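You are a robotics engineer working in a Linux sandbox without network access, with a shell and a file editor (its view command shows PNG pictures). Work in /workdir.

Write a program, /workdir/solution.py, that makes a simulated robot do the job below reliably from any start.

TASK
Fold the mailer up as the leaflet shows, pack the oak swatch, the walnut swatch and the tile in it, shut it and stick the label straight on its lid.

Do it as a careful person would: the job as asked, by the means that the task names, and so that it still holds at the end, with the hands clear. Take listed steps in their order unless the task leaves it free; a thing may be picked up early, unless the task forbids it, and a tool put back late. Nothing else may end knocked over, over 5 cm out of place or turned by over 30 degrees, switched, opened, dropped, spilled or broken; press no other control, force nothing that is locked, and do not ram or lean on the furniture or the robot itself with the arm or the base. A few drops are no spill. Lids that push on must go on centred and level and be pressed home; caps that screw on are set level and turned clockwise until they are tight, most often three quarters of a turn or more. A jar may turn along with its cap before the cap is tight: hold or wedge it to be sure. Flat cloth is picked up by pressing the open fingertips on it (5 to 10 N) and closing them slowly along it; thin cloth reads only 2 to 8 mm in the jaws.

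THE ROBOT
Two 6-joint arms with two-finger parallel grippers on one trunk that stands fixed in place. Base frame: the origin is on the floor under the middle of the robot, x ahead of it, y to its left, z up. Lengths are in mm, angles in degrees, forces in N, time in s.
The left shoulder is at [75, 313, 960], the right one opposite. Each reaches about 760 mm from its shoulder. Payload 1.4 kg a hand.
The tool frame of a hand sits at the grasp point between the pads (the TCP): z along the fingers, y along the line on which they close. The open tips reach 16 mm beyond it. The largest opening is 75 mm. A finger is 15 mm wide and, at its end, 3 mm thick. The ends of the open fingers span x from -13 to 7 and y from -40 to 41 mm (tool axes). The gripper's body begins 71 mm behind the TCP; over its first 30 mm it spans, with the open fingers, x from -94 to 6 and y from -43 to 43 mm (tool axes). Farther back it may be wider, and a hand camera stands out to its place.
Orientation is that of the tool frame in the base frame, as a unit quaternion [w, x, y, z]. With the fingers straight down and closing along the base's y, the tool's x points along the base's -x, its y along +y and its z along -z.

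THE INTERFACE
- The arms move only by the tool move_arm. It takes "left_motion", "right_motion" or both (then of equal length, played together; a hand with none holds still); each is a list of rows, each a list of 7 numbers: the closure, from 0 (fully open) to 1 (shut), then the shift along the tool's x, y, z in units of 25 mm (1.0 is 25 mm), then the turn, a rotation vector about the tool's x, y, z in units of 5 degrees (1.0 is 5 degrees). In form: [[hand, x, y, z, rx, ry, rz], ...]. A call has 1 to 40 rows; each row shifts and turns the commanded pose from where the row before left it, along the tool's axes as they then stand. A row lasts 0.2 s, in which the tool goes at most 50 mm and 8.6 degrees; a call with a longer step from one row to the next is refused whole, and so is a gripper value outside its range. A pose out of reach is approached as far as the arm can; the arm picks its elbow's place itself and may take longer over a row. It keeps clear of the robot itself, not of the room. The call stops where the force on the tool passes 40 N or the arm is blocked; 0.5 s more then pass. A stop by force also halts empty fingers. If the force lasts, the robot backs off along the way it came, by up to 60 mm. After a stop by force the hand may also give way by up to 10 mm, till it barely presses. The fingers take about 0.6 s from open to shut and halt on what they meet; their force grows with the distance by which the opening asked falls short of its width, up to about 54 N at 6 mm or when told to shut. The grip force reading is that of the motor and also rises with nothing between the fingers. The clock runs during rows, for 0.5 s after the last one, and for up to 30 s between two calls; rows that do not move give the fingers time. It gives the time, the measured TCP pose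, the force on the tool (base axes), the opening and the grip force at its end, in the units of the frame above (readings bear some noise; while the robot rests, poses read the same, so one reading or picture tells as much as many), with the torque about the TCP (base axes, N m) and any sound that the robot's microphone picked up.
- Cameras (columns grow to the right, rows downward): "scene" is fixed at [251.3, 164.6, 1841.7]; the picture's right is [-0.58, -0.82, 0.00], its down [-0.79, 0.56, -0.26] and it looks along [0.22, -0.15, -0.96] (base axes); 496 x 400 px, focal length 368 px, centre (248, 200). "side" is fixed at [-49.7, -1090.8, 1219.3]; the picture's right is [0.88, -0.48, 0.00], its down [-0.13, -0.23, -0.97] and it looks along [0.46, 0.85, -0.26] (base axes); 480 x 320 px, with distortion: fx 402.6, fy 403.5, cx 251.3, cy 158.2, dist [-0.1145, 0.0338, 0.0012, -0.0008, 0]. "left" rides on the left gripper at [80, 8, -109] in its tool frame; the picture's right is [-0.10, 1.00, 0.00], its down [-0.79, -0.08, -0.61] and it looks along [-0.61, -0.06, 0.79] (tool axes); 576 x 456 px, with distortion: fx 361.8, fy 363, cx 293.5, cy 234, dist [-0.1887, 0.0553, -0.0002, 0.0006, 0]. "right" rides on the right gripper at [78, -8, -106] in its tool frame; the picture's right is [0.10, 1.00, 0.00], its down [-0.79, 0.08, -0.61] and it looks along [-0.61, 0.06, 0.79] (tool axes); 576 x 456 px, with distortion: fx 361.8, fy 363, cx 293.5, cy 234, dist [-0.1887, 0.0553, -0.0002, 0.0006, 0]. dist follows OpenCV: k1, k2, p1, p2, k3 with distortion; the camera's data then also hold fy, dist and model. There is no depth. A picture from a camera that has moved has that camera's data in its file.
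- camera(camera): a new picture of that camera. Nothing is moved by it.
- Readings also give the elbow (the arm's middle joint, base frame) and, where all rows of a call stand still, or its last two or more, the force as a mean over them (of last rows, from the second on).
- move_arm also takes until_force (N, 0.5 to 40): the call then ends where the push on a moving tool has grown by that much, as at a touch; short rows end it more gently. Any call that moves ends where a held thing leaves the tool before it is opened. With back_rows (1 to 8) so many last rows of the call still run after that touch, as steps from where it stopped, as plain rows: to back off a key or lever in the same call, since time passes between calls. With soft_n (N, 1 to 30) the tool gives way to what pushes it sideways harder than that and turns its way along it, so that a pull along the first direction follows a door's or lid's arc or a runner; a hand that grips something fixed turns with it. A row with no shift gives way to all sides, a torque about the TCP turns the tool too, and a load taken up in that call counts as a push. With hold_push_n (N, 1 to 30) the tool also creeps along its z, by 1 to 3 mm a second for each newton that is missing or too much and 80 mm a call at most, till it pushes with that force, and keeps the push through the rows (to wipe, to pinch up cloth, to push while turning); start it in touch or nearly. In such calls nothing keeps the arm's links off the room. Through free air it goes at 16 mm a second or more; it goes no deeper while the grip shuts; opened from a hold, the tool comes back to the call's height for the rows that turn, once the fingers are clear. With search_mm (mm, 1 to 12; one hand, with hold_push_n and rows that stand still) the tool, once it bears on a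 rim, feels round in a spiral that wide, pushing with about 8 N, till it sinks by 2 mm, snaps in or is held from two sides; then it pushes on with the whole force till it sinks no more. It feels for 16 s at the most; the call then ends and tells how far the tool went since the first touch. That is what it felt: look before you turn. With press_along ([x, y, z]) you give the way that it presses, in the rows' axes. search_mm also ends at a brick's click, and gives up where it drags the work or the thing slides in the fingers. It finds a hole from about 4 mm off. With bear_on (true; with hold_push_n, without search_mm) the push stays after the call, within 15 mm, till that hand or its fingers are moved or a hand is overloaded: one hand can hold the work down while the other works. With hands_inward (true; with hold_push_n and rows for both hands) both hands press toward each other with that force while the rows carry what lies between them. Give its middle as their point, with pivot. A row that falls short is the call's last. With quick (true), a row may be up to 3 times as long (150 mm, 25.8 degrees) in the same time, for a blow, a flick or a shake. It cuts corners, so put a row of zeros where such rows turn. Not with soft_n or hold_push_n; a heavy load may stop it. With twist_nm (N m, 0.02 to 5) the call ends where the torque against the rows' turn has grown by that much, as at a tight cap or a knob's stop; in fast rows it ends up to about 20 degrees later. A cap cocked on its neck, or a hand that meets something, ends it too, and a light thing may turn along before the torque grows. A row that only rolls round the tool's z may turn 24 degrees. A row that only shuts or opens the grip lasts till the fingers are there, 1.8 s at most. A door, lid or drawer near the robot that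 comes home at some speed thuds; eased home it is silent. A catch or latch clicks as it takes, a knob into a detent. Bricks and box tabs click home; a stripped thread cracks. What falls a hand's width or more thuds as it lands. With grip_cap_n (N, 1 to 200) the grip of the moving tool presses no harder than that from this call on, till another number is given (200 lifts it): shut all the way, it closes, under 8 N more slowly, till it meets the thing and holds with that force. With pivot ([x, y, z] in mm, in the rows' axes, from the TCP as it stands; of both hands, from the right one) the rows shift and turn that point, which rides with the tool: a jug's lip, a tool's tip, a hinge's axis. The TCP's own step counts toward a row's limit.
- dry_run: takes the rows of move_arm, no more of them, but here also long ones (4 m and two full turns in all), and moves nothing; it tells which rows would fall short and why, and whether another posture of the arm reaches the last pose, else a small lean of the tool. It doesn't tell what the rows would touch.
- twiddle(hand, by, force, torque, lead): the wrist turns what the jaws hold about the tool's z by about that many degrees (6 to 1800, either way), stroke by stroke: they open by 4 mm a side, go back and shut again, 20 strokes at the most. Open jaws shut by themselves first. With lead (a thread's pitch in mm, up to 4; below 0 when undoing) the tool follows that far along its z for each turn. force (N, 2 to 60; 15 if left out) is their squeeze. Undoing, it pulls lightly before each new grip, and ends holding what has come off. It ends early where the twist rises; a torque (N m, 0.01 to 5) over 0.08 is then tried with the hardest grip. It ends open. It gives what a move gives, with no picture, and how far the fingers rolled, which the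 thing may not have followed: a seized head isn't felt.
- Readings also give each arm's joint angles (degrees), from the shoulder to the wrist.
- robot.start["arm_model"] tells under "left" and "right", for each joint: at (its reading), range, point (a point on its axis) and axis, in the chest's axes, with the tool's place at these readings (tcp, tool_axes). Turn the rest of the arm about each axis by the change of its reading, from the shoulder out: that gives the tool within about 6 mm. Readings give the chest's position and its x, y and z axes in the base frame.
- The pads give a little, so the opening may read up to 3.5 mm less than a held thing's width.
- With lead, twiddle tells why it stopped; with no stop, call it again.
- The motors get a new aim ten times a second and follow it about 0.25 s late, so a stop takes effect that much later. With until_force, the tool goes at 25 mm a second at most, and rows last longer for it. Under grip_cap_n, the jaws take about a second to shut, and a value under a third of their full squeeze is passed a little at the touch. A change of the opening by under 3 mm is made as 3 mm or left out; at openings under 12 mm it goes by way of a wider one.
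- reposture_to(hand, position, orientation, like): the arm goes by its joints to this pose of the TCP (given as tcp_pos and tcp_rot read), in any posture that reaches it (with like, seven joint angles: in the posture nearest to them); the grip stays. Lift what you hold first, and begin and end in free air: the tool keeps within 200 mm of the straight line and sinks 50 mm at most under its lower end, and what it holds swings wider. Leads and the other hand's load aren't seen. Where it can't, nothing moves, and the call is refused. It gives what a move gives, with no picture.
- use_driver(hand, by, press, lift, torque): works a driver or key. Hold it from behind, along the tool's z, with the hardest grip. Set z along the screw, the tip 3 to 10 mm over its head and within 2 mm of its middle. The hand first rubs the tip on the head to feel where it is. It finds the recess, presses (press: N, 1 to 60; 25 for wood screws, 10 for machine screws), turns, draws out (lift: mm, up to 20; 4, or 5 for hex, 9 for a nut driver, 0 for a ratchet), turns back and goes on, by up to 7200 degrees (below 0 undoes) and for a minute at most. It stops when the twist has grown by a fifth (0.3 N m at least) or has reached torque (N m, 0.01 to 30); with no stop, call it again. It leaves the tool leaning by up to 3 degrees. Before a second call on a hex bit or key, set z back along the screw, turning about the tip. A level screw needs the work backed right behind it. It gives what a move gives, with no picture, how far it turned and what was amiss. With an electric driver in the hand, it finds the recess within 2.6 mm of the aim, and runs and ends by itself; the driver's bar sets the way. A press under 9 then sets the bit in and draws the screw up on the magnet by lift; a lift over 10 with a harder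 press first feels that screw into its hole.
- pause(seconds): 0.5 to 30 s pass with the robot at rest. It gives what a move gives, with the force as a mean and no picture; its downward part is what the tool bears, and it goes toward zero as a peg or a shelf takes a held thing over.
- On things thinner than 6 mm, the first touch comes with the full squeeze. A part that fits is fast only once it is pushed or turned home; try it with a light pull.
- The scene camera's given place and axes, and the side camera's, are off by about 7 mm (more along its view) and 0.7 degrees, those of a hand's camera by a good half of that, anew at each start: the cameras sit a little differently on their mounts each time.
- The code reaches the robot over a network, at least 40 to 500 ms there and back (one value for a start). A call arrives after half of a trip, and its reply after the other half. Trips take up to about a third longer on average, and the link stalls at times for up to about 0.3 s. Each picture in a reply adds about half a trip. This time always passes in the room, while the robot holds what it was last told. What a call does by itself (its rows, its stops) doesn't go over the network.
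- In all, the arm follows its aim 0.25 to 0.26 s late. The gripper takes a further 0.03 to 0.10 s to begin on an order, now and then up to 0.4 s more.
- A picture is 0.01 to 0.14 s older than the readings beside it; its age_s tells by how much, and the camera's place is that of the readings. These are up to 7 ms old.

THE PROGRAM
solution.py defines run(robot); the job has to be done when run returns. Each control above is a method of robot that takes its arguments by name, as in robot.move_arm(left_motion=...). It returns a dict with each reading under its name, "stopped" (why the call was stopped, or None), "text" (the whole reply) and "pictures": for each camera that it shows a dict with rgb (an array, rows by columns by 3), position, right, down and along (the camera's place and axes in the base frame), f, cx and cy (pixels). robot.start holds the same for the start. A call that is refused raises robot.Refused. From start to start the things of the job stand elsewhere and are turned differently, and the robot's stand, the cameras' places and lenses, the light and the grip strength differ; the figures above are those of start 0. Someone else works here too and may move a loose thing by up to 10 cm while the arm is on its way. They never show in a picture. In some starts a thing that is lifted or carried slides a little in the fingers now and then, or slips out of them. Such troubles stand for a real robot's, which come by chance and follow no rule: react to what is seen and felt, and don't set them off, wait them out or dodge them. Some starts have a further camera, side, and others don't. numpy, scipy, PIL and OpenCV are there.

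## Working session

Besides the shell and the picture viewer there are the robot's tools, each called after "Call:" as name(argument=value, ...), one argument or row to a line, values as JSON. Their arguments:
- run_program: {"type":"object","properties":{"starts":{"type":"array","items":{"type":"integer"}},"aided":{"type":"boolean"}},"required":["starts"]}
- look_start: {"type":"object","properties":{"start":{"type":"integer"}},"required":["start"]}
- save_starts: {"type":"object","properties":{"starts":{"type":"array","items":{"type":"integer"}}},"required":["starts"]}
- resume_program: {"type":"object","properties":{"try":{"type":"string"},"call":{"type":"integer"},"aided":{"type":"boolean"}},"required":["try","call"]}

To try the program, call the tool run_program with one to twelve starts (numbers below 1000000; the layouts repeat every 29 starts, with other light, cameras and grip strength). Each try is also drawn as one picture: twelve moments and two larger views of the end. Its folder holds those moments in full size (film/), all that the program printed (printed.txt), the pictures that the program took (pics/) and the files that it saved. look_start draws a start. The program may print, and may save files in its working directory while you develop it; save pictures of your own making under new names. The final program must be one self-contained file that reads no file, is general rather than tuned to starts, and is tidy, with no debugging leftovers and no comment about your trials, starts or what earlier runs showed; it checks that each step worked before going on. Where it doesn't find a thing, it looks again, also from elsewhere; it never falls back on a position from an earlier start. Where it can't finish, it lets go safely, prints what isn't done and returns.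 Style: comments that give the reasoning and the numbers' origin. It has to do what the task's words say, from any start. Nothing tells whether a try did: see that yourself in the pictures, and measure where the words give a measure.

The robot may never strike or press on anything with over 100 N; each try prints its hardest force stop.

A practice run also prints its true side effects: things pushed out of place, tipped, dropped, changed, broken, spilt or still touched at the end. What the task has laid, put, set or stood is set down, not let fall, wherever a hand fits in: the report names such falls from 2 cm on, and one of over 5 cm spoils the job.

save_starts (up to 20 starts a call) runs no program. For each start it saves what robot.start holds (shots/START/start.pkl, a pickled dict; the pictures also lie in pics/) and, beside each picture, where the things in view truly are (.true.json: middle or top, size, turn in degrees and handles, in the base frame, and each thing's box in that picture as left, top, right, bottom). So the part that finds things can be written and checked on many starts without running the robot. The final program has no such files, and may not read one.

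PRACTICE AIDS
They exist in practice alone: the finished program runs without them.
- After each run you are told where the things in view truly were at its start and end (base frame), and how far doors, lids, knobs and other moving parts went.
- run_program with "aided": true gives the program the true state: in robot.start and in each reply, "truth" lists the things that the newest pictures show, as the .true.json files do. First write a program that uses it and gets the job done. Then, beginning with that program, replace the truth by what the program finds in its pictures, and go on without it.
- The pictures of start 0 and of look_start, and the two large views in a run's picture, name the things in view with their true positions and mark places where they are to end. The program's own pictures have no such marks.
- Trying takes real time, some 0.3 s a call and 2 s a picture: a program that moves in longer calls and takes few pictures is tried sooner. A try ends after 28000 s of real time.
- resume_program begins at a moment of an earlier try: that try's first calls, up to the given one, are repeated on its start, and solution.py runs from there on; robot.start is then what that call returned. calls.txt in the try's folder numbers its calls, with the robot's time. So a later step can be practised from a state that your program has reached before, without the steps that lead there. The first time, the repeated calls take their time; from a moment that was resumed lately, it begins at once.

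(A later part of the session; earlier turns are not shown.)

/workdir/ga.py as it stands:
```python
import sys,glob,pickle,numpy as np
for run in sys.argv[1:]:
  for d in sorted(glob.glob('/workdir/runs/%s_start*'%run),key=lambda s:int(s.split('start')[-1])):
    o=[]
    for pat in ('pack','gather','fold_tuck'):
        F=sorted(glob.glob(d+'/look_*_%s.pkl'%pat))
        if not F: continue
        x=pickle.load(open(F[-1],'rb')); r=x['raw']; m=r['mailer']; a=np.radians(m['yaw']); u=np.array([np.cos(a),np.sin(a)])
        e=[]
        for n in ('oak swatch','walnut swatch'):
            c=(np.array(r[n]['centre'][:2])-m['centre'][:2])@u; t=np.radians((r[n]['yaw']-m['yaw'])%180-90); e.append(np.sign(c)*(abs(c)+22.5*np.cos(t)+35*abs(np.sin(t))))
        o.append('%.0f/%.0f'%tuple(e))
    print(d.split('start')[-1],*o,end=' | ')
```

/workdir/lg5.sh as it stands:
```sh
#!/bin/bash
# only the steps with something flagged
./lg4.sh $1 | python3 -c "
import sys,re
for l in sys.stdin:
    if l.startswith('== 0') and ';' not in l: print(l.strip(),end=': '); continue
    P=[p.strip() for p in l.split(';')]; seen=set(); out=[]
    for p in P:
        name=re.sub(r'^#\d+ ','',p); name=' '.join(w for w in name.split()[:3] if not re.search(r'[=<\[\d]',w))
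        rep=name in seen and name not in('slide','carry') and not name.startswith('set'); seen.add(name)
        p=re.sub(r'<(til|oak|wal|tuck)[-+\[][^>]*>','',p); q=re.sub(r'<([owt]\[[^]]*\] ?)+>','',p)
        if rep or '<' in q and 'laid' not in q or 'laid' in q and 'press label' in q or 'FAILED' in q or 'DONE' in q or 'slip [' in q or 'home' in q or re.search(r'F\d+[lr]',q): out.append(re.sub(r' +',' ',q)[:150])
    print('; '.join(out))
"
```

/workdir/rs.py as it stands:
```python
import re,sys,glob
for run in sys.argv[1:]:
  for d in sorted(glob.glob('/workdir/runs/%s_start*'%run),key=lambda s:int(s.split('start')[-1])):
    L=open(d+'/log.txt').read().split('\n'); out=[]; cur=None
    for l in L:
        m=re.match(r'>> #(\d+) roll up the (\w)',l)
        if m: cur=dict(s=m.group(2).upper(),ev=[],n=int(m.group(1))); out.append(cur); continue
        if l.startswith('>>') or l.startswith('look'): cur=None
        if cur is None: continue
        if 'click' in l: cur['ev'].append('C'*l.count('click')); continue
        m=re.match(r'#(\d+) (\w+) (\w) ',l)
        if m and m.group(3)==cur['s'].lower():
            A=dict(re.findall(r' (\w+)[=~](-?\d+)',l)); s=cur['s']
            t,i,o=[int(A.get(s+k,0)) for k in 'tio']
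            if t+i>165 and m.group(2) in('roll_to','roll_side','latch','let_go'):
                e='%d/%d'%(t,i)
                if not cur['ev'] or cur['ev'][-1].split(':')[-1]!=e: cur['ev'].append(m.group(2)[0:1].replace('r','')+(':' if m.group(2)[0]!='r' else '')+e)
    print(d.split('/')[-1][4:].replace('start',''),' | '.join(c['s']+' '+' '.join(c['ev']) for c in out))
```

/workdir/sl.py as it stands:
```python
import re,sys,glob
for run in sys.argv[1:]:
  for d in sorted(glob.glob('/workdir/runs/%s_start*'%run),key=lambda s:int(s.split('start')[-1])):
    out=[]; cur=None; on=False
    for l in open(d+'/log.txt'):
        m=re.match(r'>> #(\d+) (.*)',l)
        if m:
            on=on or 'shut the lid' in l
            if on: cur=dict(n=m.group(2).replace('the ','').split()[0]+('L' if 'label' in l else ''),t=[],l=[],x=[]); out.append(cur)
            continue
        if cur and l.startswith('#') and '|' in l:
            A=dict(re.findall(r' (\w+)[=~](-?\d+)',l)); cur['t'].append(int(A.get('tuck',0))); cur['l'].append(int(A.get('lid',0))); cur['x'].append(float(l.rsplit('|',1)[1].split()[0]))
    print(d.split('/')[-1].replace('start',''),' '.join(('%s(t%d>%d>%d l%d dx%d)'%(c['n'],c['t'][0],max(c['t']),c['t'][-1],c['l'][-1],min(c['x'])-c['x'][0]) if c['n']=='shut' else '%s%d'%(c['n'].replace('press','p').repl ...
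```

Call:
run_program(
  starts=[100,101,102,103,104,105,106,107,108,109],
  aided=true,
)

```text
start 100: the program ran to its end; ended at 2103 s after 934 calls; force stops 2, the hardest at 40 N; side effects: none; picture: runs/090_start100/film.png
truly, at the start (base frame, mm): mailer middle [452.0, 55.0, 741.0], turned -94.0 degrees; oak swatch middle [575.0, 270.0, 748.0], turned 112.0 degrees; mailer inside top [456.0, 55.0, 743.0], turned -94.0 degrees; walnut swatch middle [538.0, 493.0, 748.0], turned -152.0 degrees; tile middle [711.0, 278.0, 748.0], turned -43.0 degrees; label middle [460.0, -346.0, 815.0], turned -114.0 degrees; mailer right front ear middle [356.0, -53.0, 741.0], turned to -0.0 degrees (shut 90.0, open 0.0); mailer left front ear middle [374.0, 177.0, 741.0], turned to -0.0 degrees (shut 90.0, open 0.0); mailer left inner wall middle [467.0, 249.0, 741.0], turned to 0.0 degrees (shut 90.0, open 0.0); mailer front wall middle [364.0, 62.0, 741.0], turned to -0.0 degrees (shut 90.0, open 0.0); mailer left wall top middle [464.0, 215.0, 741.0], turned to 0.0 degrees (shut 90.0, open 0.0); mailer left outer wall middle [461.0, 180.0, 741.0], turned to -0.0 degrees (shut 90.0, open 0.0); mailer right outer wall middle [442.0, -69.0, 741.0], turned to -0.0 degrees (shut 90.0, open 0.0); mailer right wall top middle [439.0, -104.0, 741.0], turned to 0.0 degrees (shut 90.0, open 0.0); mailer right inner wall middle [437.0, -138.0, 741.0], turned to 0.0 degrees (shut 90.0, open 0.0); mailer left back ear middle [547.0, 163.0, 741.0], turned to 0.0 degrees (shut 90.0, open 0.0)
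truly, at the end (base frame, mm): mailer middle [397.0, 12.0, 741.0], turned -90.0 degrees; oak swatch middle [402.0, 66.0, 751.0], turned -180.0 degrees; mailer inside top [401.0, 12.0, 743.0], turned -90.0 degrees; walnut swatch middle [405.0, -34.0, 751.0], turned -178.0 degrees; tile middle [407.0, 19.0, 751.0], turned 1.0 degrees; label middle [396.0, -8.0, 804.0], turned -89.0 degrees; mailer left wall top middle [397.0, 102.0, 805.0], turned to 85.8 degrees (shut 90.0, open 0.0); mailer right wall top middle [398.0, -78.0, 804.0], turned to 91.0 degrees (shut 90.0, open 0.0); mailer left front ear middle [365.0, 102.0, 772.0], turned to 89.5 degrees (shut 90.0, open 0.0); mailer left outer wall middle [397.0, 106.0, 773.0], turned to 89.6 degrees (shut 90.0, open 0.0); mailer left lid wing middle [398.0, 94.0, 779.0], turned to 90.8 degrees (shut 90.0, open 0.0); mailer left inner wall middle [397.0, 98.0, 774.0], turned to 93.5 degrees (shut 90.0, open 0.0); mailer left back ear middle [428.0, 102.0, 771.0], turned to 89.5 degrees (shut 90.0, open 0.0); mailer right front ear middle [366.0, -78.0, 772.0], turned to 89.5 degrees (shut 90.0, open 0.0); label feeder middle [503.0, -366.0, 777.0], turned -114.0 degrees; mailer right outer wall middle [398.0, -81.0, 773.0], turned to 89.6 degrees (shut 90.0, open 0.0)
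truly, parts that move: mailer right front ear turns from 90 (shut) to 0 (open) degrees: -0 at the start, -26.9 to 147.8 on the way, 89.5 at the end; mailer left front ear turns from 90 (shut) to 0 (open) degrees: -0 at the start, -26.9 to 149.6 on the way, 89.5 at the end; mailer left inner wall turns from 90 (shut) to 0 (open) degrees: 0 at the start, 0 to 110 on the way, 93.5 at the end; mailer front wall turns from 90 (shut) to 0 (open) degrees: -0 at the start, -0 to 146.1 on the way, 89.3 at the end; mailer left wall top turns from 90 (shut) to 0 (open) degrees: 0 at the start, -0.4 to 99.1 on the way, 85.8 at the end; mailer left outer wall turns from 90 (shut) to 0 (open) degrees: -0 at the start, -5.3 to 90.4 on the way, 89.6 at the end; mailer right outer wall turns from 90 (shut) to 0 (open) degrees: -0 at the start, -9.3 to 90.4 on the way, 89.6 at the end; mailer right wall top turns from 90 (shut) to 0 (open) degrees: 0 at the start, -0.4 to 99.1 on the way, 91 at the end
Trying to pack the walnut swatch: the walnut swatch has been moved.

start 101: the program ran to its end; ended at 1688 s after 834 calls; force stops 2, the hardest at 40 N; side effects: none; picture: runs/090_start101/film.png
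truly, at the start (base frame, mm): mailer middle [390.0, 67.0, 741.0], turned -92.0 degrees; oak swatch middle [427.0, 479.0, 748.0], turned 147.0 degrees; mailer inside top [394.0, 67.0, 743.0], turned -92.0 degrees; walnut swatch middle [499.0, 364.0, 748.0], turned -135.0 degrees; tile middle [622.0, 300.0, 748.0], turned 101.0 degrees; label middle [560.0, -291.0, 815.0], turned -89.0 degrees; mailer right front ear middle [298.0, -44.0, 741.0], turned to -0.0 degrees (shut 90.0, open 0.0); mailer right outer wall middle [385.0, -58.0, 741.0], turned to -0.0 degrees (shut 90.0, open 0.0); mailer right wall top middle [383.0, -93.0, 741.0], turned to 0.0 degrees (shut 90.0, open 0.0); mailer right inner wall middle [382.0, -127.0, 741.0], turned to 0.0 degrees (shut 90.0, open 0.0); mailer front wall middle [302.0, 71.0, 741.0], turned to -0.0 degrees (shut 90.0, open 0.0); mailer left front ear middle [308.0, 185.0, 741.0], turned to -0.0 degrees (shut 90.0, open 0.0); mailer left inner wall middle [398.0, 261.0, 741.0], turned to 0.0 degrees (shut 90.0, open 0.0); mailer left wall top middle [397.0, 227.0, 741.0], turned to 0.0 degrees (shut 90.0, open 0.0); mailer right back ear middle [472.0, -52.0, 741.0], turned to 0.0 degrees (shut 90.0, open 0.0); mailer left outer wall middle [395.0, 192.0, 741.0], turned to -0.0 degrees (shut 90.0, open 0.0)
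truly, at the end (base frame, mm): mailer middle [402.0, 9.0, 741.0], turned -88.0 degrees; oak swatch middle [402.0, 57.0, 751.0], turned -179.0 degrees; mailer inside top [406.0, 9.0, 743.0], turned -88.0 degrees; walnut swatch middle [400.0, -37.0, 751.0], turned -180.0 degrees; tile middle [409.0, 9.0, 751.0], turned 180.0 degrees; label middle [402.0, -11.0, 804.0], turned -87.0 degrees; mailer left wall top middle [399.0, 99.0, 805.0], turned to 82.1 degrees (shut 90.0, open 0.0); mailer right wall top middle [406.0, -81.0, 805.0], turned to 89.1 degrees (shut 90.0, open 0.0); mailer left front ear middle [367.0, 98.0, 772.0], turned to 89.5 degrees (shut 90.0, open 0.0); mailer left outer wall middle [398.0, 103.0, 773.0], turned to 89.6 degrees (shut 90.0, open 0.0); mailer left inner wall middle [399.0, 96.0, 774.0], turned to 97.2 degrees (shut 90.0, open 0.0); mailer left lid wing middle [400.0, 90.0, 779.0], turned to 92.1 degrees (shut 90.0, open 0.0); mailer left back ear middle [429.0, 100.0, 771.0], turned to 89.5 degrees (shut 90.0, open 0.0); mailer right outer wall middle [406.0, -84.0, 773.0], turned to 89.6 degrees (shut 90.0, open 0.0); mailer right lid wing middle [406.0, -72.0, 779.0], turned to 92.1 degrees (shut 90.0, open 0.0); mailer right inner wall middle [405.0, -77.0, 774.0], turned to 90.3 degrees (shut 90.0, open 0.0)
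truly, parts that move: mailer right front ear turns from 90 (shut) to 0 (open) degrees: -0 at the start, -20.5 to 148.9 on the way, 89.5 at the end; mailer right outer wall turns from 90 (shut) to 0 (open) degrees: -0 at the start, -7.8 to 90.4 on the way, 89.6 at the end; mailer right wall top turns from 90 (shut) to 0 (open) degrees: 0 at the start, -0.4 to 99.4 on the way, 89.1 at the end; mailer right inner wall turns from 90 (shut) to 0 (open) degrees: 0 at the start, 0 to 106.5 on the way, 90.3 at the end; mailer front wall turns from 90 (shut) to 0 (open) degrees: -0 at the start, -0 to 143.8 on the way, 89.3 at the end; mailer left front ear turns from 90 (shut) to 0 (open) degrees: -0 at the start, -20.5 to 149.6 on the way, 89.5 at the end; mailer left inner wall turns from 90 (shut) to 0 (open) degrees: 0 at the start, 0 to 110 on the way, 97.2 at the end; mailer left wall top turns from 90 (shut) to 0 (open) degrees: 0 at the start, -0.4 to 98.7 on the way, 82.1 at the end

start 102: the program ran to its end; ended at 1963 s after 926 calls; force stops 0; side effects: none; picture: runs/090_start102/film.png
truly, at the start (base frame, mm): mailer middle [371.0, -40.0, 741.0], turned -61.0 degrees; oak swatch middle [418.0, 350.0, 748.0], turned 59.0 degrees; mailer inside top [374.0, -38.0, 743.0], turned -61.0 degrees; walnut swatch middle [384.0, 219.0, 748.0], turned 112.0 degrees; tile middle [675.0, 314.0, 748.0], turned -98.0 degrees; label middle [463.0, -406.0, 815.0], turned -91.0 degrees; mailer left back ear middle [391.0, 102.0, 741.0], turned to 0.0 degrees (shut 90.0, open 0.0); mailer left inner wall middle [277.0, 130.0, 741.0], turned to 0.0 degrees (shut 90.0, open 0.0); mailer left lid wing middle [473.0, 136.0, 741.0], turned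 to 0.0 degrees (shut 90.0, open 0.0); mailer left wall top middle [293.0, 100.0, 741.0], turned to 0.0 degrees (shut 90.0, open 0.0); mailer front wall middle [294.0, -82.0, 741.0], turned to 0.0 degrees (shut 90.0, open 0.0); mailer left outer wall middle [310.0, 69.0, 741.0], turned to -0.0 degrees (shut 90.0, open 0.0); mailer left front ear middle [239.0, 19.0, 741.0], turned to -0.0 degrees (shut 90.0, open 0.0); mailer right front ear middle [350.0, -183.0, 741.0], turned to -0.0 degrees (shut 90.0, open 0.0); mailer back wall middle [448.0, 3.0, 741.0], turned to -0.0 degrees (shut 90.0, open 0.0); mailer lid middle [523.0, 44.0, 741.0], turned to -0.0 degrees (shut 90.0, open 0.0)
truly, at the end (base frame, mm): mailer middle [392.0, 19.0, 741.0], turned -88.0 degrees; oak swatch middle [391.0, 67.0, 751.0], turned 2.0 degrees; mailer inside top [396.0, 19.0, 743.0], turned -88.0 degrees; walnut swatch middle [397.0, -29.0, 751.0], turned -180.0 degrees; tile middle [398.0, 17.0, 751.0], turned -180.0 degrees; label middle [394.0, 0.0, 804.0], turned -89.0 degrees; mailer left wall top middle [389.0, 109.0, 805.0], turned to 82.4 degrees (shut 90.0, open 0.0); mailer left front ear middle [357.0, 108.0, 772.0], turned to 89.5 degrees (shut 90.0, open 0.0); mailer left outer wall middle [389.0, 112.0, 773.0], turned to 89.6 degrees (shut 90.0, open 0.0); mailer left lid wing middle [390.0, 101.0, 779.0], turned to 89.4 degrees (shut 90.0, open 0.0); mailer left inner wall middle [389.0, 105.0, 774.0], turned to 96.9 degrees (shut 90.0, open 0.0); mailer right wall top middle [396.0, -71.0, 805.0], turned to 85.7 degrees (shut 90.0, open 0.0); mailer left back ear middle [420.0, 110.0, 771.0], turned to 89.5 degrees (shut 90.0, open 0.0); mailer right front ear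 middle [364.0, -72.0, 772.0], turned to 89.5 degrees (shut 90.0, open 0.0); mailer right outer wall middle [396.0, -75.0, 773.0], turned to 89.6 degrees (shut 90.0, open 0.0); mailer right inner wall middle [396.0, -68.0, 774.0], turned to 93.6 degrees (shut 90.0, open 0.0)
truly, parts that move: mailer left back ear turns from 90 (shut) to 0 (open) degrees: 0 at the start, -21.7 to 148.2 on the way, 89.5 at the end; mailer left inner wall turns from 90 (shut) to 0 (open) degrees: 0 at the start, 0 to 108.5 on the way, 96.9 at the end; mailer left lid wing turns from 90 (shut) to 0 (open) degrees: 0 at the start, -2.3 to 158.2 on the way, 89.4 at the end; mailer left wall top turns from 90 (shut) to 0 (open) degrees: 0 at the start, -0.4 to 98.7 on the way, 82.4 at the end; mailer front wall turns from 90 (shut) to 0 (open) degrees: 0 at the start, 0 to 145.2 on the way, 89.2 at the end; mailer left outer wall turns from 90 (shut) to 0 (open) degrees: -0 at the start, -5.1 to 90.4 on the way, 89.6 at the end; mailer left front ear turns from 90 (shut) to 0 (open) degrees: -0 at the start, -24.4 to 149 on the way, 89.5 at the end; mailer right front ear turns from 90 (shut) to 0 (open) degrees: -0 at the start, -24.4 to 149.4 on the way, 89.5 at the end
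Trying to pack the walnut swatch: the walnut swatch has been moved.
Trying to pack the tile: the tile has been moved.

start 103: the program ran to its end; ended at 1900 s after 896 calls; force stops 6, the hardest at 40 N; side effects: none; picture: runs/090_start103/film.png
truly, at the start (base frame, mm): mailer middle [474.0, 91.0, 741.0], turned 67.0 degrees; oak swatch middle [505.0, 415.0, 748.0], turned 153.0 degrees; mailer inside top [470.0, 93.0, 743.0], turned 67.0 degrees; walnut swatch middle [369.0, 409.0, 748.0], turned -29.0 degrees; tile middle [648.0, 264.0, 748.0], turned 135.0 degrees; label middle [511.0, -264.0, 815.0], turned -119.0 degrees; mailer left back ear middle [349.0, 20.0, 741.0], turned to 0.0 degrees (shut 90.0, open 0.0); mailer left lid wing middle [272.0, 63.0, 741.0], turned to 0.0 degrees (shut 90.0, open 0.0); mailer left inner wall middle [397.0, -87.0, 741.0], turned to 0.0 degrees (shut 90.0, open 0.0); mailer left wall top middle [411.0, -56.0, 741.0], turned to 0.0 degrees (shut 90.0, open 0.0); mailer left outer wall middle [424.0, -24.0, 741.0], turned to -0.0 degrees (shut 90.0, open 0.0); mailer lid middle [313.0, 160.0, 741.0], turned to -0.0 degrees (shut 90.0, open 0.0); mailer back wall middle [393.0, 126.0, 741.0], turned to -0.0 degrees (shut 90.0, open 0.0); mailer tuck flap middle [237.0, 192.0, 741.0], turned to -0.0 degrees (shut 90.0, open 0.0); mailer left front ear middle [508.0, -49.0, 741.0], turned to -0.0 degrees (shut 90.0, open 0.0); mailer front wall middle [554.0, 56.0, 741.0], turned to 0.0 degrees (shut 90.0, open 0.0)
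truly, at the end (base frame, mm): mailer middle [393.0, 17.0, 741.0], turned -86.0 degrees; oak swatch middle [388.0, 69.0, 751.0], turned -173.0 degrees; mailer inside top [397.0, 17.0, 743.0], turned -86.0 degrees; walnut swatch middle [386.0, -29.0, 751.0], turned 1.0 degrees; tile middle [394.0, 18.0, 751.0], turned -179.0 degrees; label middle [394.0, -1.0, 804.0], turned -85.0 degrees; mailer left wall top middle [387.0, 107.0, 804.0], turned to 92.4 degrees (shut 90.0, open 0.0); mailer left outer wall middle [387.0, 110.0, 773.0], turned to 89.6 degrees (shut 90.0, open 0.0); mailer left front ear middle [355.0, 104.0, 772.0], turned to 89.5 degrees (shut 90.0, open 0.0); mailer right wall top middle [399.0, -73.0, 805.0], turned to 87.8 degrees (shut 90.0, open 0.0); mailer left lid wing middle [389.0, 97.0, 779.0], turned to 93.8 degrees (shut 90.0, open 0.0); mailer left inner wall middle [387.0, 103.0, 773.0], turned to 87.0 degrees (shut 90.0, open 0.0); mailer left back ear middle [418.0, 109.0, 771.0], turned to 89.5 degrees (shut 90.0, open 0.0); mailer right front ear middle [368.0, -75.0, 772.0], turned to 89.5 degrees (shut 90.0, open 0.0); mailer right outer wall middle [400.0, -77.0, 773.0], turned to 89.6 degrees (shut 90.0, open 0.0); mailer right inner wall middle [399.0, -70.0, 774.0], turned to 91.5 degrees (shut 90.0, open 0.0)
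truly, parts that move: mailer left back ear turns from 90 (shut) to 0 (open) degrees: 0 at the start, -24.2 to 149.1 on the way, 89.5 at the end; mailer left lid wing turns from 90 (shut) to 0 (open) degrees: 0 at the start, -2.6 to 159 on the way, 93.8 at the end; mailer left inner wall turns from 90 (shut) to 0 (open) degrees: 0 at the start, -0.1 to 104 on the way, 87 at the end; mailer left wall top turns from 90 (shut) to 0 (open) degrees: 0 at the start, -0.4 to 99.3 on the way, 92.4 at the end; mailer left outer wall turns from 90 (shut) to 0 (open) degrees: -0 at the start, -8.3 to 90.4 on the way, 89.6 at the end; mailer lid turns from 90 (shut) to 0 (open) degrees: -0 at the start, -84.6 to 91.3 on the way, 91.2 at the end; mailer back wall turns from 90 (shut) to 0 (open) degrees: -0 at the start, -0.1 to 145.2 on the way, 91.2 at the end; mailer tuck flap turns from 90 (shut) to 0 (open) degrees: -0 at the start, -0 to 139.4 on the way, 88.4 at the end

start 104: the program ran to its end; ended at 2058 s after 1004 calls; force stops 4, the hardest at 40 N; side effects: none; picture: runs/090_start104/film.png
truly, at the start (base frame, mm): mailer middle [515.0, 12.0, 741.0], turned 109.0 degrees; oak swatch middle [393.0, 437.0, 748.0], turned 100.0 degrees; mailer inside top [511.0, 11.0, 743.0], turned 109.0 degrees; walnut swatch middle [395.0, 301.0, 748.0], turned 112.0 degrees; tile middle [514.0, 270.0, 748.0], turned -173.0 degrees; label middle [392.0, -387.0, 815.0], turned -114.0 degrees; mailer lid middle [350.0, -46.0, 741.0], turned to -0.0 degrees (shut 90.0, open 0.0); mailer tuck flap middle [272.0, -73.0, 741.0], turned to -0.0 degrees (shut 90.0, open 0.0); mailer left lid wing middle [385.0, -145.0, 741.0], turned to 0.0 degrees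 (shut 90.0, open 0.0); mailer back wall middle [432.0, -17.0, 741.0], turned to -0.0 degrees (shut 90.0, open 0.0); mailer left back ear middle [471.0, -125.0, 741.0], turned to 0.0 degrees (shut 90.0, open 0.0); mailer right lid wing middle [315.0, 53.0, 741.0], turned to 0.0 degrees (shut 90.0, open 0.0); mailer right back ear middle [395.0, 92.0, 741.0], turned to 0.0 degrees (shut 90.0, open 0.0); mailer left outer wall middle [556.0, -106.0, 741.0], turned to -0.0 degrees (shut 90.0, open 0.0); mailer left wall top middle [568.0, -139.0, 741.0], turned to 0.0 degrees (shut 90.0, open 0.0); mailer left inner wall middle [579.0, -171.0, 741.0], turned to 0.0 degrees (shut 90.0, open 0.0)
truly, at the end (base frame, mm): mailer middle [396.0, 5.0, 741.0], turned -88.0 degrees; oak swatch middle [394.0, 57.0, 751.0], turned 1.0 degrees; mailer inside top [400.0, 5.0, 743.0], turned -88.0 degrees; walnut swatch middle [398.0, -38.0, 751.0], turned 180.0 degrees; tile middle [400.0, 8.0, 751.0], turned 179.0 degrees; label middle [396.0, -15.0, 804.0], turned -88.0 degrees; mailer left wall top middle [393.0, 95.0, 805.0], turned to 83.3 degrees (shut 90.0, open 0.0); mailer right wall top middle [399.0, -85.0, 805.0], turned to 82.2 degrees (shut 90.0, open 0.0); label feeder middle [436.0, -407.0, 777.0], turned -114.0 degrees; mailer left front ear middle [361.0, 94.0, 772.0], turned to 89.5 degrees (shut 90.0, open 0.0); mailer left outer wall middle [393.0, 99.0, 773.0], turned to 89.6 degrees (shut 90.0, open 0.0); mailer left inner wall middle [393.0, 92.0, 774.0], turned to 96.0 degrees (shut 90.0, open 0.0); mailer left lid wing middle [394.0, 86.0, 779.0], turned to 92.1 degrees (shut 90.0, open 0.0); mailer right front ear middle [367.0, -86.0, 772.0], turned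 to 89.5 degrees (shut 90.0, open 0.0); mailer right outer wall middle [399.0, -88.0, 773.0], turned to 89.6 degrees (shut 90.0, open 0.0); mailer right inner wall middle [399.0, -81.0, 774.0], turned to 97.1 degrees (shut 90.0, open 0.0)
truly, parts that move: mailer lid turns from 90 (shut) to 0 (open) degrees: -0 at the start, -85.9 to 91.3 on the way, 91.1 at the end; mailer tuck flap turns from 90 (shut) to 0 (open) degrees: -0 at the start, -0 to 141.6 on the way, 88.5 at the end; mailer left lid wing turns from 90 (shut) to 0 (open) degrees: 0 at the start, -2.5 to 160.2 on the way, 92.1 at the end; mailer back wall turns from 90 (shut) to 0 (open) degrees: -0 at the start, -0.1 to 146.4 on the way, 91.1 at the end; mailer left back ear turns from 90 (shut) to 0 (open) degrees: 0 at the start, -27.2 to 148.1 on the way, 89.5 at the end; mailer right lid wing turns from 90 (shut) to 0 (open) degrees: 0 at the start, -1.6 to 161.6 on the way, 95.4 at the end; mailer right back ear turns from 90 (shut) to 0 (open) degrees: 0 at the start, -13.5 to 148.3 on the way, 89.5 at the end; mailer left outer wall turns from 90 (shut) to 0 (open) degrees: -0 at the start, -5.2 to 90.4 on the way, 89.6 at the end
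Trying to set the walnut swatch aside: the walnut swatch has been moved.

start 105: the program ran to its end; ended at 1955 s after 956 calls; force stops 4, the hardest at 40 N; side effects: none; picture: runs/090_start105/film.png
truly, at the start (base frame, mm): mailer middle [403.0, 96.0, 741.0], turned -92.0 degrees; oak swatch middle [387.0, 402.0, 748.0], turned 39.0 degrees; mailer inside top [407.0, 96.0, 743.0], turned -92.0 degrees; walnut swatch middle [523.0, 285.0, 748.0], turned 89.0 degrees; tile middle [630.0, 418.0, 748.0], turned 97.0 degrees; label middle [402.0, -348.0, 815.0], turned -53.0 degrees; mailer right front ear middle [312.0, -16.0, 741.0], turned to -0.0 degrees (shut 90.0, open 0.0); mailer left inner wall middle [410.0, 290.0, 741.0], turned to 0.0 degrees (shut 90.0, open 0.0); mailer front wall middle [315.0, 99.0, 741.0], turned to -0.0 degrees (shut 90.0, open 0.0); mailer right outer wall middle [399.0, -29.0, 741.0], turned to -0.0 degrees (shut 90.0, open 0.0); mailer left wall top middle [409.0, 256.0, 741.0], turned to 0.0 degrees (shut 90.0, open 0.0); mailer right wall top middle [397.0, -63.0, 741.0], turned to 0.0 degrees (shut 90.0, open 0.0); mailer left front ear middle [320.0, 214.0, 741.0], turned to -0.0 degrees (shut 90.0, open 0.0); mailer right inner wall middle [396.0, -98.0, 741.0], turned to 0.0 degrees (shut 90.0, open 0.0); mailer left outer wall middle [407.0, 221.0, 741.0], turned to -0.0 degrees (shut 90.0, open 0.0); mailer right back ear middle [486.0, -22.0, 741.0], turned to 0.0 degrees (shut 90.0, open 0.0)
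truly, at the end (base frame, mm): mailer middle [386.0, 17.0, 741.0], turned -87.0 degrees; oak swatch middle [381.0, 64.0, 751.0], turned 2.0 degrees; mailer inside top [390.0, 18.0, 743.0], turned -87.0 degrees; walnut swatch middle [383.0, -28.0, 751.0], turned -179.0 degrees; tile middle [393.0, 17.0, 751.0], turned 0.0 degrees; label middle [385.0, -3.0, 804.0], turned -87.0 degrees; label feeder middle [440.0, -319.0, 777.0], turned -53.0 degrees; mailer left wall top middle [381.0, 107.0, 805.0], turned to 89.5 degrees (shut 90.0, open 0.0); mailer left front ear middle [349.0, 106.0, 772.0], turned to 89.5 degrees (shut 90.0, open 0.0); mailer left outer wall middle [381.0, 111.0, 773.0], turned to 89.6 degrees (shut 90.0, open 0.0); mailer left lid wing middle [382.0, 99.0, 779.0], turned to 90.5 degrees (shut 90.0, open 0.0); mailer right wall top middle [391.0, -73.0, 805.0], turned to 83.7 degrees (shut 90.0, open 0.0); mailer left inner wall middle [381.0, 104.0, 774.0], turned to 89.8 degrees (shut 90.0, open 0.0); mailer left back ear middle [412.0, 109.0, 771.0], turned to 89.5 degrees (shut 90.0, open 0.0); mailer right front ear middle [359.0, -74.0, 772.0], turned to 89.5 degrees (shut 90.0, open 0.0); mailer right outer wall middle [391.0, -76.0, 773.0], turned to 89.6 degrees (shut 90.0, open 0.0)
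truly, parts that move: mailer right front ear turns from 90 (shut) to 0 (open) degrees: -0 at the start, -27.9 to 148.5 on the way, 89.5 at the end; mailer left inner wall turns from 90 (shut) to 0 (open) degrees: 0 at the start, 0 to 110.2 on the way, 89.8 at the end; mailer front wall turns from 90 (shut) to 0 (open) degrees: -0 at the start, -0 to 146.8 on the way, 89.3 at the end; mailer right outer wall turns from 90 (shut) to 0 (open) degrees: -0 at the start, -6.5 to 90.4 on the way, 89.6 at the end; mailer left wall top turns from 90 (shut) to 0 (open) degrees: 0 at the start, -0.4 to 99.1 on the way, 89.5 at the end; mailer right wall top turns from 90 (shut) to 0 (open) degrees: 0 at the start, -0.4 to 99.3 on the way, 83.7 at the end; mailer left front ear turns from 90 (shut) to 0 (open) degrees: -0 at the start, -27.9 to 149.3 on the way, 89.5 at the end; mailer right inner wall turns from 90 (shut) to 0 (open) degrees: 0 at the start, 0 to 110.7 on the way, 95.6 at the end

start 106: the program ran to its end; ended at 2082 s after 1024 calls; force stops 1, the hardest at 40 N; side effects: none; picture: runs/090_start106/film.png
truly, at the start (base frame, mm): mailer middle [522.0, -180.0, 741.0], turned 116.0 degrees; oak swatch middle [438.0, 378.0, 748.0], turned 52.0 degrees; mailer inside top [518.0, -182.0, 743.0], turned 116.0 degrees; walnut swatch middle [510.0, 253.0, 748.0], turned 30.0 degrees; tile middle [693.0, 138.0, 748.0], turned 113.0 degrees; label middle [461.0, -503.0, 815.0], turned -106.0 degrees; label feeder middle [507.0, -516.0, 777.0], turned -106.0 degrees; mailer left lid wing middle [412.0, -352.0, 741.0], turned to 0.0 degrees (shut 90.0, open 0.0); mailer tuck flap middle [291.0, -294.0, 741.0], turned to -0.0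 degrees (shut 90.0, open 0.0); mailer left back ear middle [495.0, -321.0, 741.0], turned to 0.0 degrees (shut 90.0, open 0.0); mailer lid middle [365.0, -257.0, 741.0], turned to -0.0 degrees (shut 90.0, open 0.0); mailer back wall middle [442.0, -219.0, 741.0], turned to -0.0 degrees (shut 90.0, open 0.0); mailer left inner wall middle [608.0, -354.0, 741.0], turned to 0.0 degrees (shut 90.0, open 0.0); mailer left wall top middle [592.0, -323.0, 741.0], turned to 0.0 degrees (shut 90.0, open 0.0); mailer left outer wall middle [577.0, -292.0, 741.0], turned to -0.0 degrees (shut 90.0, open 0.0); mailer right lid wing middle [318.0, -163.0, 741.0], turned to 0.0 degrees (shut 90.0, open 0.0)
truly, at the end (base frame, mm): mailer middle [399.0, 10.0, 741.0], turned -86.0 degrees; oak swatch middle [407.0, 60.0, 751.0], turned 0.0 degrees; mailer inside top [403.0, 10.0, 743.0], turned -86.0 degrees; walnut swatch middle [394.0, -32.0, 751.0], turned -1.0 degrees; tile middle [402.0, 14.0, 751.0], turned 180.0 degrees; label middle [399.0, -12.0, 804.0], turned -86.0 degrees; mailer left wall top middle [393.0, 100.0, 805.0], turned to 81.5 degrees (shut 90.0, open 0.0); mailer right wall top middle [405.0, -80.0, 805.0], turned to 88.7 degrees (shut 90.0, open 0.0); mailer left front ear middle [362.0, 98.0, 772.0], turned to 89.5 degrees (shut 90.0, open 0.0); mailer left outer wall middle [393.0, 103.0, 773.0], turned to 89.6 degrees (shut 90.0, open 0.0); mailer left lid wing middle [395.0, 91.0, 779.0], turned to 91.0 degrees (shut 90.0, open 0.0); mailer left inner wall middle [394.0, 96.0, 775.0], turned to 97.8 degrees (shut 90.0, open 0.0); mailer right front ear middle [373.0, -82.0, 772.0], turned to 89.5 degrees (shut 90.0, open 0.0); mailer left back ear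 middle [424.0, 102.0, 771.0], turned to 89.5 degrees (shut 90.0, open 0.0); mailer right outer wall middle [405.0, -84.0, 773.0], turned to 89.6 degrees (shut 90.0, open 0.0); mailer right lid wing middle [405.0, -72.0, 779.0], turned to 91.2 degrees (shut 90.0, open 0.0)
truly, parts that move: mailer left lid wing turns from 90 (shut) to 0 (open) degrees: 0 at the start, -2.1 to 162.2 on the way, 91 at the end; mailer tuck flap turns from 90 (shut) to 0 (open) degrees: -0 at the start, -0.1 to 138.8 on the way, 88.5 at the end; mailer left back ear turns from 90 (shut) to 0 (open) degrees: 0 at the start, -26.6 to 148.5 on the way, 89.5 at the end; mailer lid turns from 90 (shut) to 0 (open) degrees: -0 at the start, -85.4 to 91.4 on the way, 91.1 at the end; mailer back wall turns from 90 (shut) to 0 (open) degrees: -0 at the start, -0 to 146 on the way, 91.1 at the end; mailer left inner wall turns from 90 (shut) to 0 (open) degrees: 0 at the start, -0.1 to 111 on the way, 97.8 at the end; mailer left wall top turns from 90 (shut) to 0 (open) degrees: 0 at the start, -0.4 to 98.9 on the way, 81.5 at the end; mailer left outer wall turns from 90 (shut) to 0 (open) degrees: -0 at the start, -7 to 90.4 on the way, 89.6 at the end
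Trying to pack the oak swatch: the fingers missed the oak swatch.

start 107: the program ran to its end; ended at 1806 s after 856 calls; force stops 1, the hardest at 40 N; side effects: none; picture: runs/090_start107/film.png
truly, at the start (base frame, mm): mailer middle [401.0, -29.0, 741.0], turned -94.0 degrees; oak swatch middle [449.0, 415.0, 748.0], turned 103.0 degrees; mailer inside top [405.0, -29.0, 743.0], turned -94.0 degrees; walnut swatch middle [531.0, 188.0, 748.0], turned 163.0 degrees; tile middle [554.0, 315.0, 748.0], turned 1.0 degrees; label middle [597.0, -406.0, 815.0], turned -77.0 degrees; mailer right front ear middle [307.0, -137.0, 741.0], turned to -0.0 degrees (shut 90.0, open 0.0); mailer left inner wall middle [415.0, 165.0, 741.0], turned to 0.0 degrees (shut 90.0, open 0.0); mailer left wall top middle [412.0, 131.0, 741.0], turned to 0.0 degrees (shut 90.0, open 0.0); mailer left front ear middle [323.0, 92.0, 741.0], turned to -0.0 degrees (shut 90.0, open 0.0); mailer right outer wall middle [393.0, -153.0, 741.0], turned to -0.0 degrees (shut 90.0, open 0.0); mailer front wall middle [314.0, -23.0, 741.0], turned to -0.0 degrees (shut 90.0, open 0.0); mailer right wall top middle [390.0, -188.0, 741.0], turned to 0.0 degrees (shut 90.0, open 0.0); mailer left outer wall middle [410.0, 96.0, 741.0], turned to -0.0 degrees (shut 90.0, open 0.0); mailer right inner wall middle [388.0, -222.0, 741.0], turned to 0.0 degrees (shut 90.0, open 0.0); mailer right back ear middle [480.0, -149.0, 741.0], turned to 0.0 degrees (shut 90.0, open 0.0)
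truly, at the end (base frame, mm): mailer middle [400.0, -2.0, 741.0], turned -86.0 degrees; oak swatch middle [400.0, 51.0, 751.0], turned 1.0 degrees; mailer inside top [404.0, -2.0, 743.0], turned -86.0 degrees; walnut swatch middle [401.0, -47.0, 751.0], turned -178.0 degrees; tile middle [398.0, -1.0, 751.0], turned 2.0 degrees; label middle [403.0, -20.0, 804.0], turned -86.0 degrees; mailer right wall top middle [406.0, -92.0, 805.0], turned to 88.0 degrees (shut 90.0, open 0.0); mailer left wall top middle [394.0, 88.0, 805.0], turned to 82.2 degrees (shut 90.0, open 0.0); mailer right front ear middle [374.0, -94.0, 772.0], turned to 89.5 degrees (shut 90.0, open 0.0); mailer right outer wall middle [406.0, -96.0, 773.0], turned to 89.6 degrees (shut 90.0, open 0.0); mailer right lid wing middle [406.0, -83.0, 779.0], turned to 93.0 degrees (shut 90.0, open 0.0); mailer right inner wall middle [405.0, -88.0, 774.0], turned to 91.3 degrees (shut 90.0, open 0.0); mailer left outer wall middle [393.0, 91.0, 773.0], turned to 89.6 degrees (shut 90.0, open 0.0); mailer left front ear middle [362.0, 86.0, 772.0], turned to 89.5 degrees (shut 90.0, open 0.0); mailer left inner wall middle [394.0, 84.0, 774.0], turned to 97.1 degrees (shut 90.0, open 0.0); mailer left lid wing middle [395.0, 78.0, 779.0], turned to 93.7 degrees (shut 90.0, open 0.0)
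truly, parts that move: mailer right front ear turns from 90 (shut) to 0 (open) degrees: -0 at the start, -21.4 to 147.5 on the way, 89.5 at the end; mailer left inner wall turns from 90 (shut) to 0 (open) degrees: 0 at the start, 0 to 108.4 on the way, 97.1 at the end; mailer left wall top turns from 90 (shut) to 0 (open) degrees: 0 at the start, -0.3 to 98.7 on the way, 82.2 at the end; mailer left front ear turns from 90 (shut) to 0 (open) degrees: -0 at the start, -21.4 to 146.9 on the way, 89.5 at the end; mailer right outer wall turns from 90 (shut) to 0 (open) degrees: -0 at the start, -6.9 to 90.4 on the way, 89.6 at the end; mailer front wall turns from 90 (shut) to 0 (open) degrees: -0 at the start, -0 to 144.1 on the way, 89.3 at the end; mailer right wall top turns from 90 (shut) to 0 (open) degrees: 0 at the start, -0.4 to 99.6 on the way, 88 at the end; mailer left outer wall turns from 90 (shut) to 0 (open) degrees: -0 at the start, -6.2 to 90.4 on the way, 89.6 at the end

start 108: the program ran to its end; ended at 1734 s after 851 calls; force stops 0; side effects: none; picture: runs/090_start108/film.png
truly, at the start (base frame, mm): mailer middle [455.0, -24.0, 741.0], turned -65.0 degrees; oak swatch middle [633.0, 306.0, 748.0], turned -15.0 degrees; mailer inside top [459.0, -22.0, 743.0], turned -65.0 degrees; walnut swatch middle [397.0, 325.0, 748.0], turned 115.0 degrees; tile middle [636.0, 400.0, 748.0], turned 28.0 degrees; label middle [585.0, -357.0, 815.0], turned -106.0 degrees; mailer front wall middle [376.0, -62.0, 741.0], turned to 0.0 degrees (shut 90.0, open 0.0); mailer right front ear middle [426.0, -165.0, 741.0], turned to -0.0 degrees (shut 90.0, open 0.0); mailer left front ear middle [328.0, 43.0, 741.0], turned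 to -0.0 degrees (shut 90.0, open 0.0); mailer right outer wall middle [509.0, -137.0, 741.0], turned to -0.0 degrees (shut 90.0, open 0.0); mailer left outer wall middle [402.0, 89.0, 741.0], turned to -0.0 degrees (shut 90.0, open 0.0); mailer right wall top middle [524.0, -169.0, 741.0], turned to 0.0 degrees (shut 90.0, open 0.0); mailer left wall top middle [387.0, 120.0, 741.0], turned to 0.0 degrees (shut 90.0, open 0.0); mailer back wall middle [535.0, 14.0, 741.0], turned to -0.0 degrees (shut 90.0, open 0.0); mailer right inner wall middle [538.0, -200.0, 741.0], turned to 0.0 degrees (shut 90.0, open 0.0); mailer left inner wall middle [372.0, 151.0, 741.0], turned to 0.0 degrees (shut 90.0, open 0.0)
truly, at the end (base frame, mm): mailer middle [390.0, 24.0, 741.0], turned -87.0 degrees; oak swatch middle [393.0, 74.0, 751.0], turned 2.0 degrees; mailer inside top [394.0, 24.0, 743.0], turned -87.0 degrees; walnut swatch middle [396.0, -23.0, 751.0], turned -178.0 degrees; tile middle [395.0, 26.0, 751.0], turned 4.0 degrees; label middle [391.0, 2.0, 804.0], turned -87.0 degrees; mailer left wall top middle [386.0, 114.0, 805.0], turned to 83.8 degrees (shut 90.0, open 0.0); mailer left front ear middle [354.0, 112.0, 772.0], turned to 89.5 degrees (shut 90.0, open 0.0); mailer left outer wall middle [385.0, 117.0, 773.0], turned to 89.6 degrees (shut 90.0, open 0.0); mailer left lid wing middle [387.0, 105.0, 779.0], turned to 91.6 degrees (shut 90.0, open 0.0); mailer left inner wall middle [386.0, 110.0, 774.0], turned to 95.5 degrees (shut 90.0, open 0.0); mailer right wall top middle [395.0, -66.0, 805.0], turned to 85.5 degrees (shut 90.0, open 0.0); mailer left back ear middle [417.0, 115.0, 771.0], turned to 89.5 degrees (shut 90.0, open 0.0); mailer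 right front ear middle [364.0, -68.0, 772.0], turned to 89.5 degrees (shut 90.0, open 0.0); mailer right outer wall middle [395.0, -70.0, 773.0], turned to 89.6 degrees (shut 90.0, open 0.0); mailer right inner wall middle [395.0, -62.0, 774.0], turned to 93.8 degrees (shut 90.0, open 0.0)
truly, parts that move: mailer front wall turns from 90 (shut) to 0 (open) degrees: 0 at the start, 0 to 145.8 on the way, 89.3 at the end; mailer right front ear turns from 90 (shut) to 0 (open) degrees: -0 at the start, -26 to 147.7 on the way, 89.5 at the end; mailer left front ear turns from 90 (shut) to 0 (open) degrees: -0 at the start, -26 to 149 on the way, 89.5 at the end; mailer right outer wall turns from 90 (shut) to 0 (open) degrees: -0 at the start, -8.1 to 90.4 on the way, 89.6 at the end; mailer left outer wall turns from 90 (shut) to 0 (open) degrees: -0 at the start, -6.3 to 90.4 on the way, 89.6 at the end; mailer right wall top turns from 90 (shut) to 0 (open) degrees: 0 at the start, -0.4 to 99.3 on the way, 85.5 at the end; mailer left wall top turns from 90 (shut) to 0 (open) degrees: 0 at the start, -0.4 to 98.1 on the way, 83.8 at the end; mailer back wall turns from 90 (shut) to 0 (open) degrees: -0 at the start, -0.1 to 145.3 on the way, 91.1 at the end

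start 109: the program ran to its end; ended at 1745 s after 848 calls; force stops 1, the hardest at 40 N; side effects: none; picture: runs/090_start109/film.png
truly, at the start (base frame, mm): mailer middle [446.0, 17.0, 741.0], turned -92.0 degrees; oak swatch middle [395.0, 412.0, 748.0], turned 103.0 degrees; mailer inside top [450.0, 17.0, 743.0], turned -92.0 degrees; walnut swatch middle [376.0, 301.0, 748.0], turned 10.0 degrees; tile middle [484.0, 297.0, 748.0], turned 77.0 degrees; label middle [570.0, -349.0, 815.0], turned -77.0 degrees; mailer right front ear middle [356.0, -95.0, 741.0], turned to -0.0 degrees (shut 90.0, open 0.0); mailer front wall middle [359.0, 20.0, 741.0], turned to 0.0 degrees (shut 90.0, open 0.0); mailer right outer wall middle [442.0, -107.0, 741.0], turned to -0.0 degrees (shut 90.0, open 0.0); mailer left front ear middle [364.0, 135.0, 741.0], turned to -0.0 degrees (shut 90.0, open 0.0); mailer right wall top middle [441.0, -142.0, 741.0], turned to 0.0 degrees (shut 90.0, open 0.0); mailer right inner wall middle [440.0, -177.0, 741.0], turned to 0.0 degrees (shut 90.0, open 0.0); mailer left wall top middle [452.0, 177.0, 741.0], turned to 0.0 degrees (shut 90.0, open 0.0); mailer left outer wall middle [451.0, 142.0, 741.0], turned to -0.0 degrees (shut 90.0, open 0.0); mailer left inner wall middle [453.0, 211.0, 741.0], turned to 0.0 degrees (shut 90.0, open 0.0); mailer right back ear middle [529.0, -100.0, 741.0], turned to 0.0 degrees (shut 90.0, open 0.0)
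truly, at the end (base frame, mm): mailer middle [396.0, 22.0, 741.0], turned -87.0 degrees; oak swatch middle [395.0, 73.0, 751.0], turned 2.0 degrees; mailer inside top [400.0, 22.0, 743.0], turned -87.0 degrees; walnut swatch middle [406.0, -25.0, 751.0], turned 4.0 degrees; tile middle [402.0, 21.0, 751.0], turned 4.0 degrees; label middle [400.0, 4.0, 804.0], turned -86.0 degrees; mailer left wall top middle [391.0, 112.0, 805.0], turned to 89.1 degrees (shut 90.0, open 0.0); mailer left front ear middle [359.0, 110.0, 772.0], turned to 89.5 degrees (shut 90.0, open 0.0); mailer left outer wall middle [391.0, 115.0, 773.0], turned to 89.6 degrees (shut 90.0, open 0.0); mailer right wall top middle [401.0, -68.0, 804.0], turned to 91.0 degrees (shut 90.0, open 0.0); mailer left lid wing middle [392.0, 102.0, 779.0], turned to 92.8 degrees (shut 90.0, open 0.0); mailer left inner wall middle [391.0, 108.0, 774.0], turned to 90.3 degrees (shut 90.0, open 0.0); mailer left back ear middle [422.0, 113.0, 771.0], turned to 89.5 degrees (shut 90.0, open 0.0); mailer right front ear middle [369.0, -70.0, 772.0], turned to 89.5 degrees (shut 90.0, open 0.0); mailer right outer wall middle [401.0, -72.0, 773.0], turned to 89.6 degrees (shut 90.0, open 0.0); mailer right inner wall middle [401.0, -65.0, 773.0], turned to 88.3 degrees (shut 90.0, open 0.0)
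truly, parts that move: mailer right front ear turns from 90 (shut) to 0 (open) degrees: -0 at the start, -27.9 to 147.8 on the way, 89.5 at the end; mailer front wall turns from 90 (shut) to 0 (open) degrees: 0 at the start, 0 to 147.1 on the way, 89.4 at the end; mailer right outer wall turns from 90 (shut) to 0 (open) degrees: -0 at the start, -8 to 90.4 on the way, 89.6 at the end; mailer left front ear turns from 90 (shut) to 0 (open) degrees: -0 at the start, -27.9 to 149.8 on the way, 89.5 at the end; mailer right wall top turns from 90 (shut) to 0 (open) degrees: 0 at the start, -0.4 to 99.3 on the way, 91 at the end; mailer right inner wall turns from 90 (shut) to 0 (open) degrees: 0 at the start, 0 to 109.3 on the way, 88.3 at the end; mailer left wall top turns from 90 (shut) to 0 (open) degrees: 0 at the start, -0.4 to 99.3 on the way, 89.1 at the end; mailer left outer wall turns from 90 (shut) to 0 (open) degrees: -0 at the start, -8.4 to 90.4 on the way, 89.6 at the end
```

```bash
cd /workdir; ./lg5.sh 090 | cut -c1-700; python3 sl.py 090; python3 ga.py 090 | cut -c1-150; python3 rs.py 090 | cut -c1-150
```

```text
== 090_start100: #131 slide F138l F139l off[7, 5, -8] ; #555 pack walnut <trouble #557 walnut swatch has been moved> ; #570 pack walnut ; == slip [0.2 -2.1 0 ] 1.6 <laid[21 1]0.2>; #888 press label on <laid[21 1]0.1>; == DONE
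== 090_start101: #128 slide F135l off[-10, 4, -10]; == slip [0.6 -1.2 0 ] 1.4 <laid[20 0]0.2>; #785 press label on F793l <laid[20 1]0.4>; == DONE
== 090_start102: #518 pack walnut <trouble #520 walnut swatch has been moved> lid=-48 <search ['walnut swatch']>; #538 pack walnut ; #572 pack tile <trouble #574 tile has been moved> <search ['tile']>; #592 pack tile ; == slip [0.8 -2.9 0 ] -0.7 <laid[19 2]-1.0>; #877 press label on <laid[19 2]-1.2>; == DONE
== 090_start103: #93 slide F100l F101r F102r <#105 (right hand): arm was blocked (hand on something outside)> off[26, -14, -2]; #111 slide F119r off[7, -13, 3]; #366 roll left F397r B=89 tuck=12 Lo=90 Lt=90 Li=90; == slip [-0.9 -1 0 ] 1.1 <laid[18 0]0.7>; #849 press label on F867l <laid[17 0]0.5>; == DONE
== 090_start104: #58 set walnut <trouble #60 walnut swatch has been moved> <search ['walnut swatch']>; #707 push samples together ; #730 push samples together ; == slip [0.6 -2.2 0 ] 1.5 <laid[20 1]0.1>; #950 press label on F966l F973l F978l F991l <laid[20 1]0.0>; == DONE
== 090_start105: #133 slide F142l; #150 slide F160l; #279 set oak B=73 lid=-38 LBe=-6 <lid+8>; == slip [-0.1 -2.7 0 ] 0.8 <laid[21 -1]-0.2>; #889 press label on F904l F911l lid=87 tuck=88 <laid[20 1]-0.0>; #938 press lid home lid=93 tuck=84 <laid[21 -1]-0.2>; == DONE
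== 090_start106: #454 roll right RBe=88 Ro=46 Rt=48 Ri=57 <Rt-9 Ri+10>; #511 roll right F=90 Ro=90 Rt=90 Ri=90; #590 pack oak <trouble #600 fingers missed oak swatch> <search ['oak swatch']>; #618 pack oak F621l ; #762 push samples together ; == slip [-0.3 -2.2 0 ] 0.6 <laid[21 1]0.7>; #978 press label on <laid[22 1]0.2>; == DONE
== 090_start107: #609 push samples together ; == slip [-3.4 1.9 0 ] 0.9 <laid[18 4]0.1>; #808 press label on F819l <laid[18 4]0.0>; == DONE
== 090_start108: #564 push samples together ; #587 push samples together ; == slip [0.8 -3.6 0 ] 1.1 <laid[21 2]-0.2>; #805 press label on <laid[21 2]0.6>; == DONE
== 090_start109: #100 slide F108l off[2, 16, 3]; == slip [0.1 2.8 0 ] 1.6 <laid[16 5]0.2>; #802 press label on <laid[16 5]0.6>; == DONE

090_100 shut(t80>136>88 l91 dx-8) y91 pL91
090_101 shut(t84>131>88 l91 dx-4) y91 pL91
090_102 shut(t83>134>88 l91 dx-5) y91 pL91
090_103 shut(t82>139>88 l91 dx-9) y91 pL91
090_104 shut(t83>142>88 l91 dx-10) y91 pL91
090_105 shut(t83>137>88 l91 dx-6) y91 pL86 p91
090_106 shut(t82>138>88 l91 dx-9) y91 pL91
090_107 shut(t83>134>89 l91 dx-5) y91 pL91
090_108 shut(t83>141>88 l91 dx-10) y91 pL91
090_109 shut(t82>136>89 l91 dx-9) y91 pL91
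100 -75/69 -75/68 -76/69 | 101 -72/73 -70/70 -70/69 | 102 -72/78 -72/70 -72/70 | 103 -84/78 -76/67 -76/67 | 104 -82/79 -75/66 -74/67 | 105 -72/76 -69/
100 L 73/100 70/110 CC l:81/98 | R 76/93 CC 81/100 l:81/98
101 L 69/110 70/110 CC l:81/98 | R 80/89 75/105 CC l:84/95
102 L 72/108 CC l:81/98 | R 70/110 75/106 CC l:84/96
103 L 77/92 CC 83/98 l:83/96 | R 76/94 75/105 CC l:80/99
104 L 69/109 70/110 CC l:82/97 | R 69/111 CC l:80/99
105 L 70/108 70/110 CC l:80/99 | R 79/90 69/111 CC l:80/99
106 L 82/86 69/111 CC l:80/99 l:81/99 | R  | R 70/104 70/110 CC l:84/96
107 L 70/108 75/106 CC l:81/99 | R 70/108 76/105 CC l:86/93
108 L 81/88 69/111 CC l:80/99 | R 81/88 76/95 CC l:86/95
109 L 70/110 71/109 CC l:80/99 | R 77/93 74/106 CC l:81/98
```

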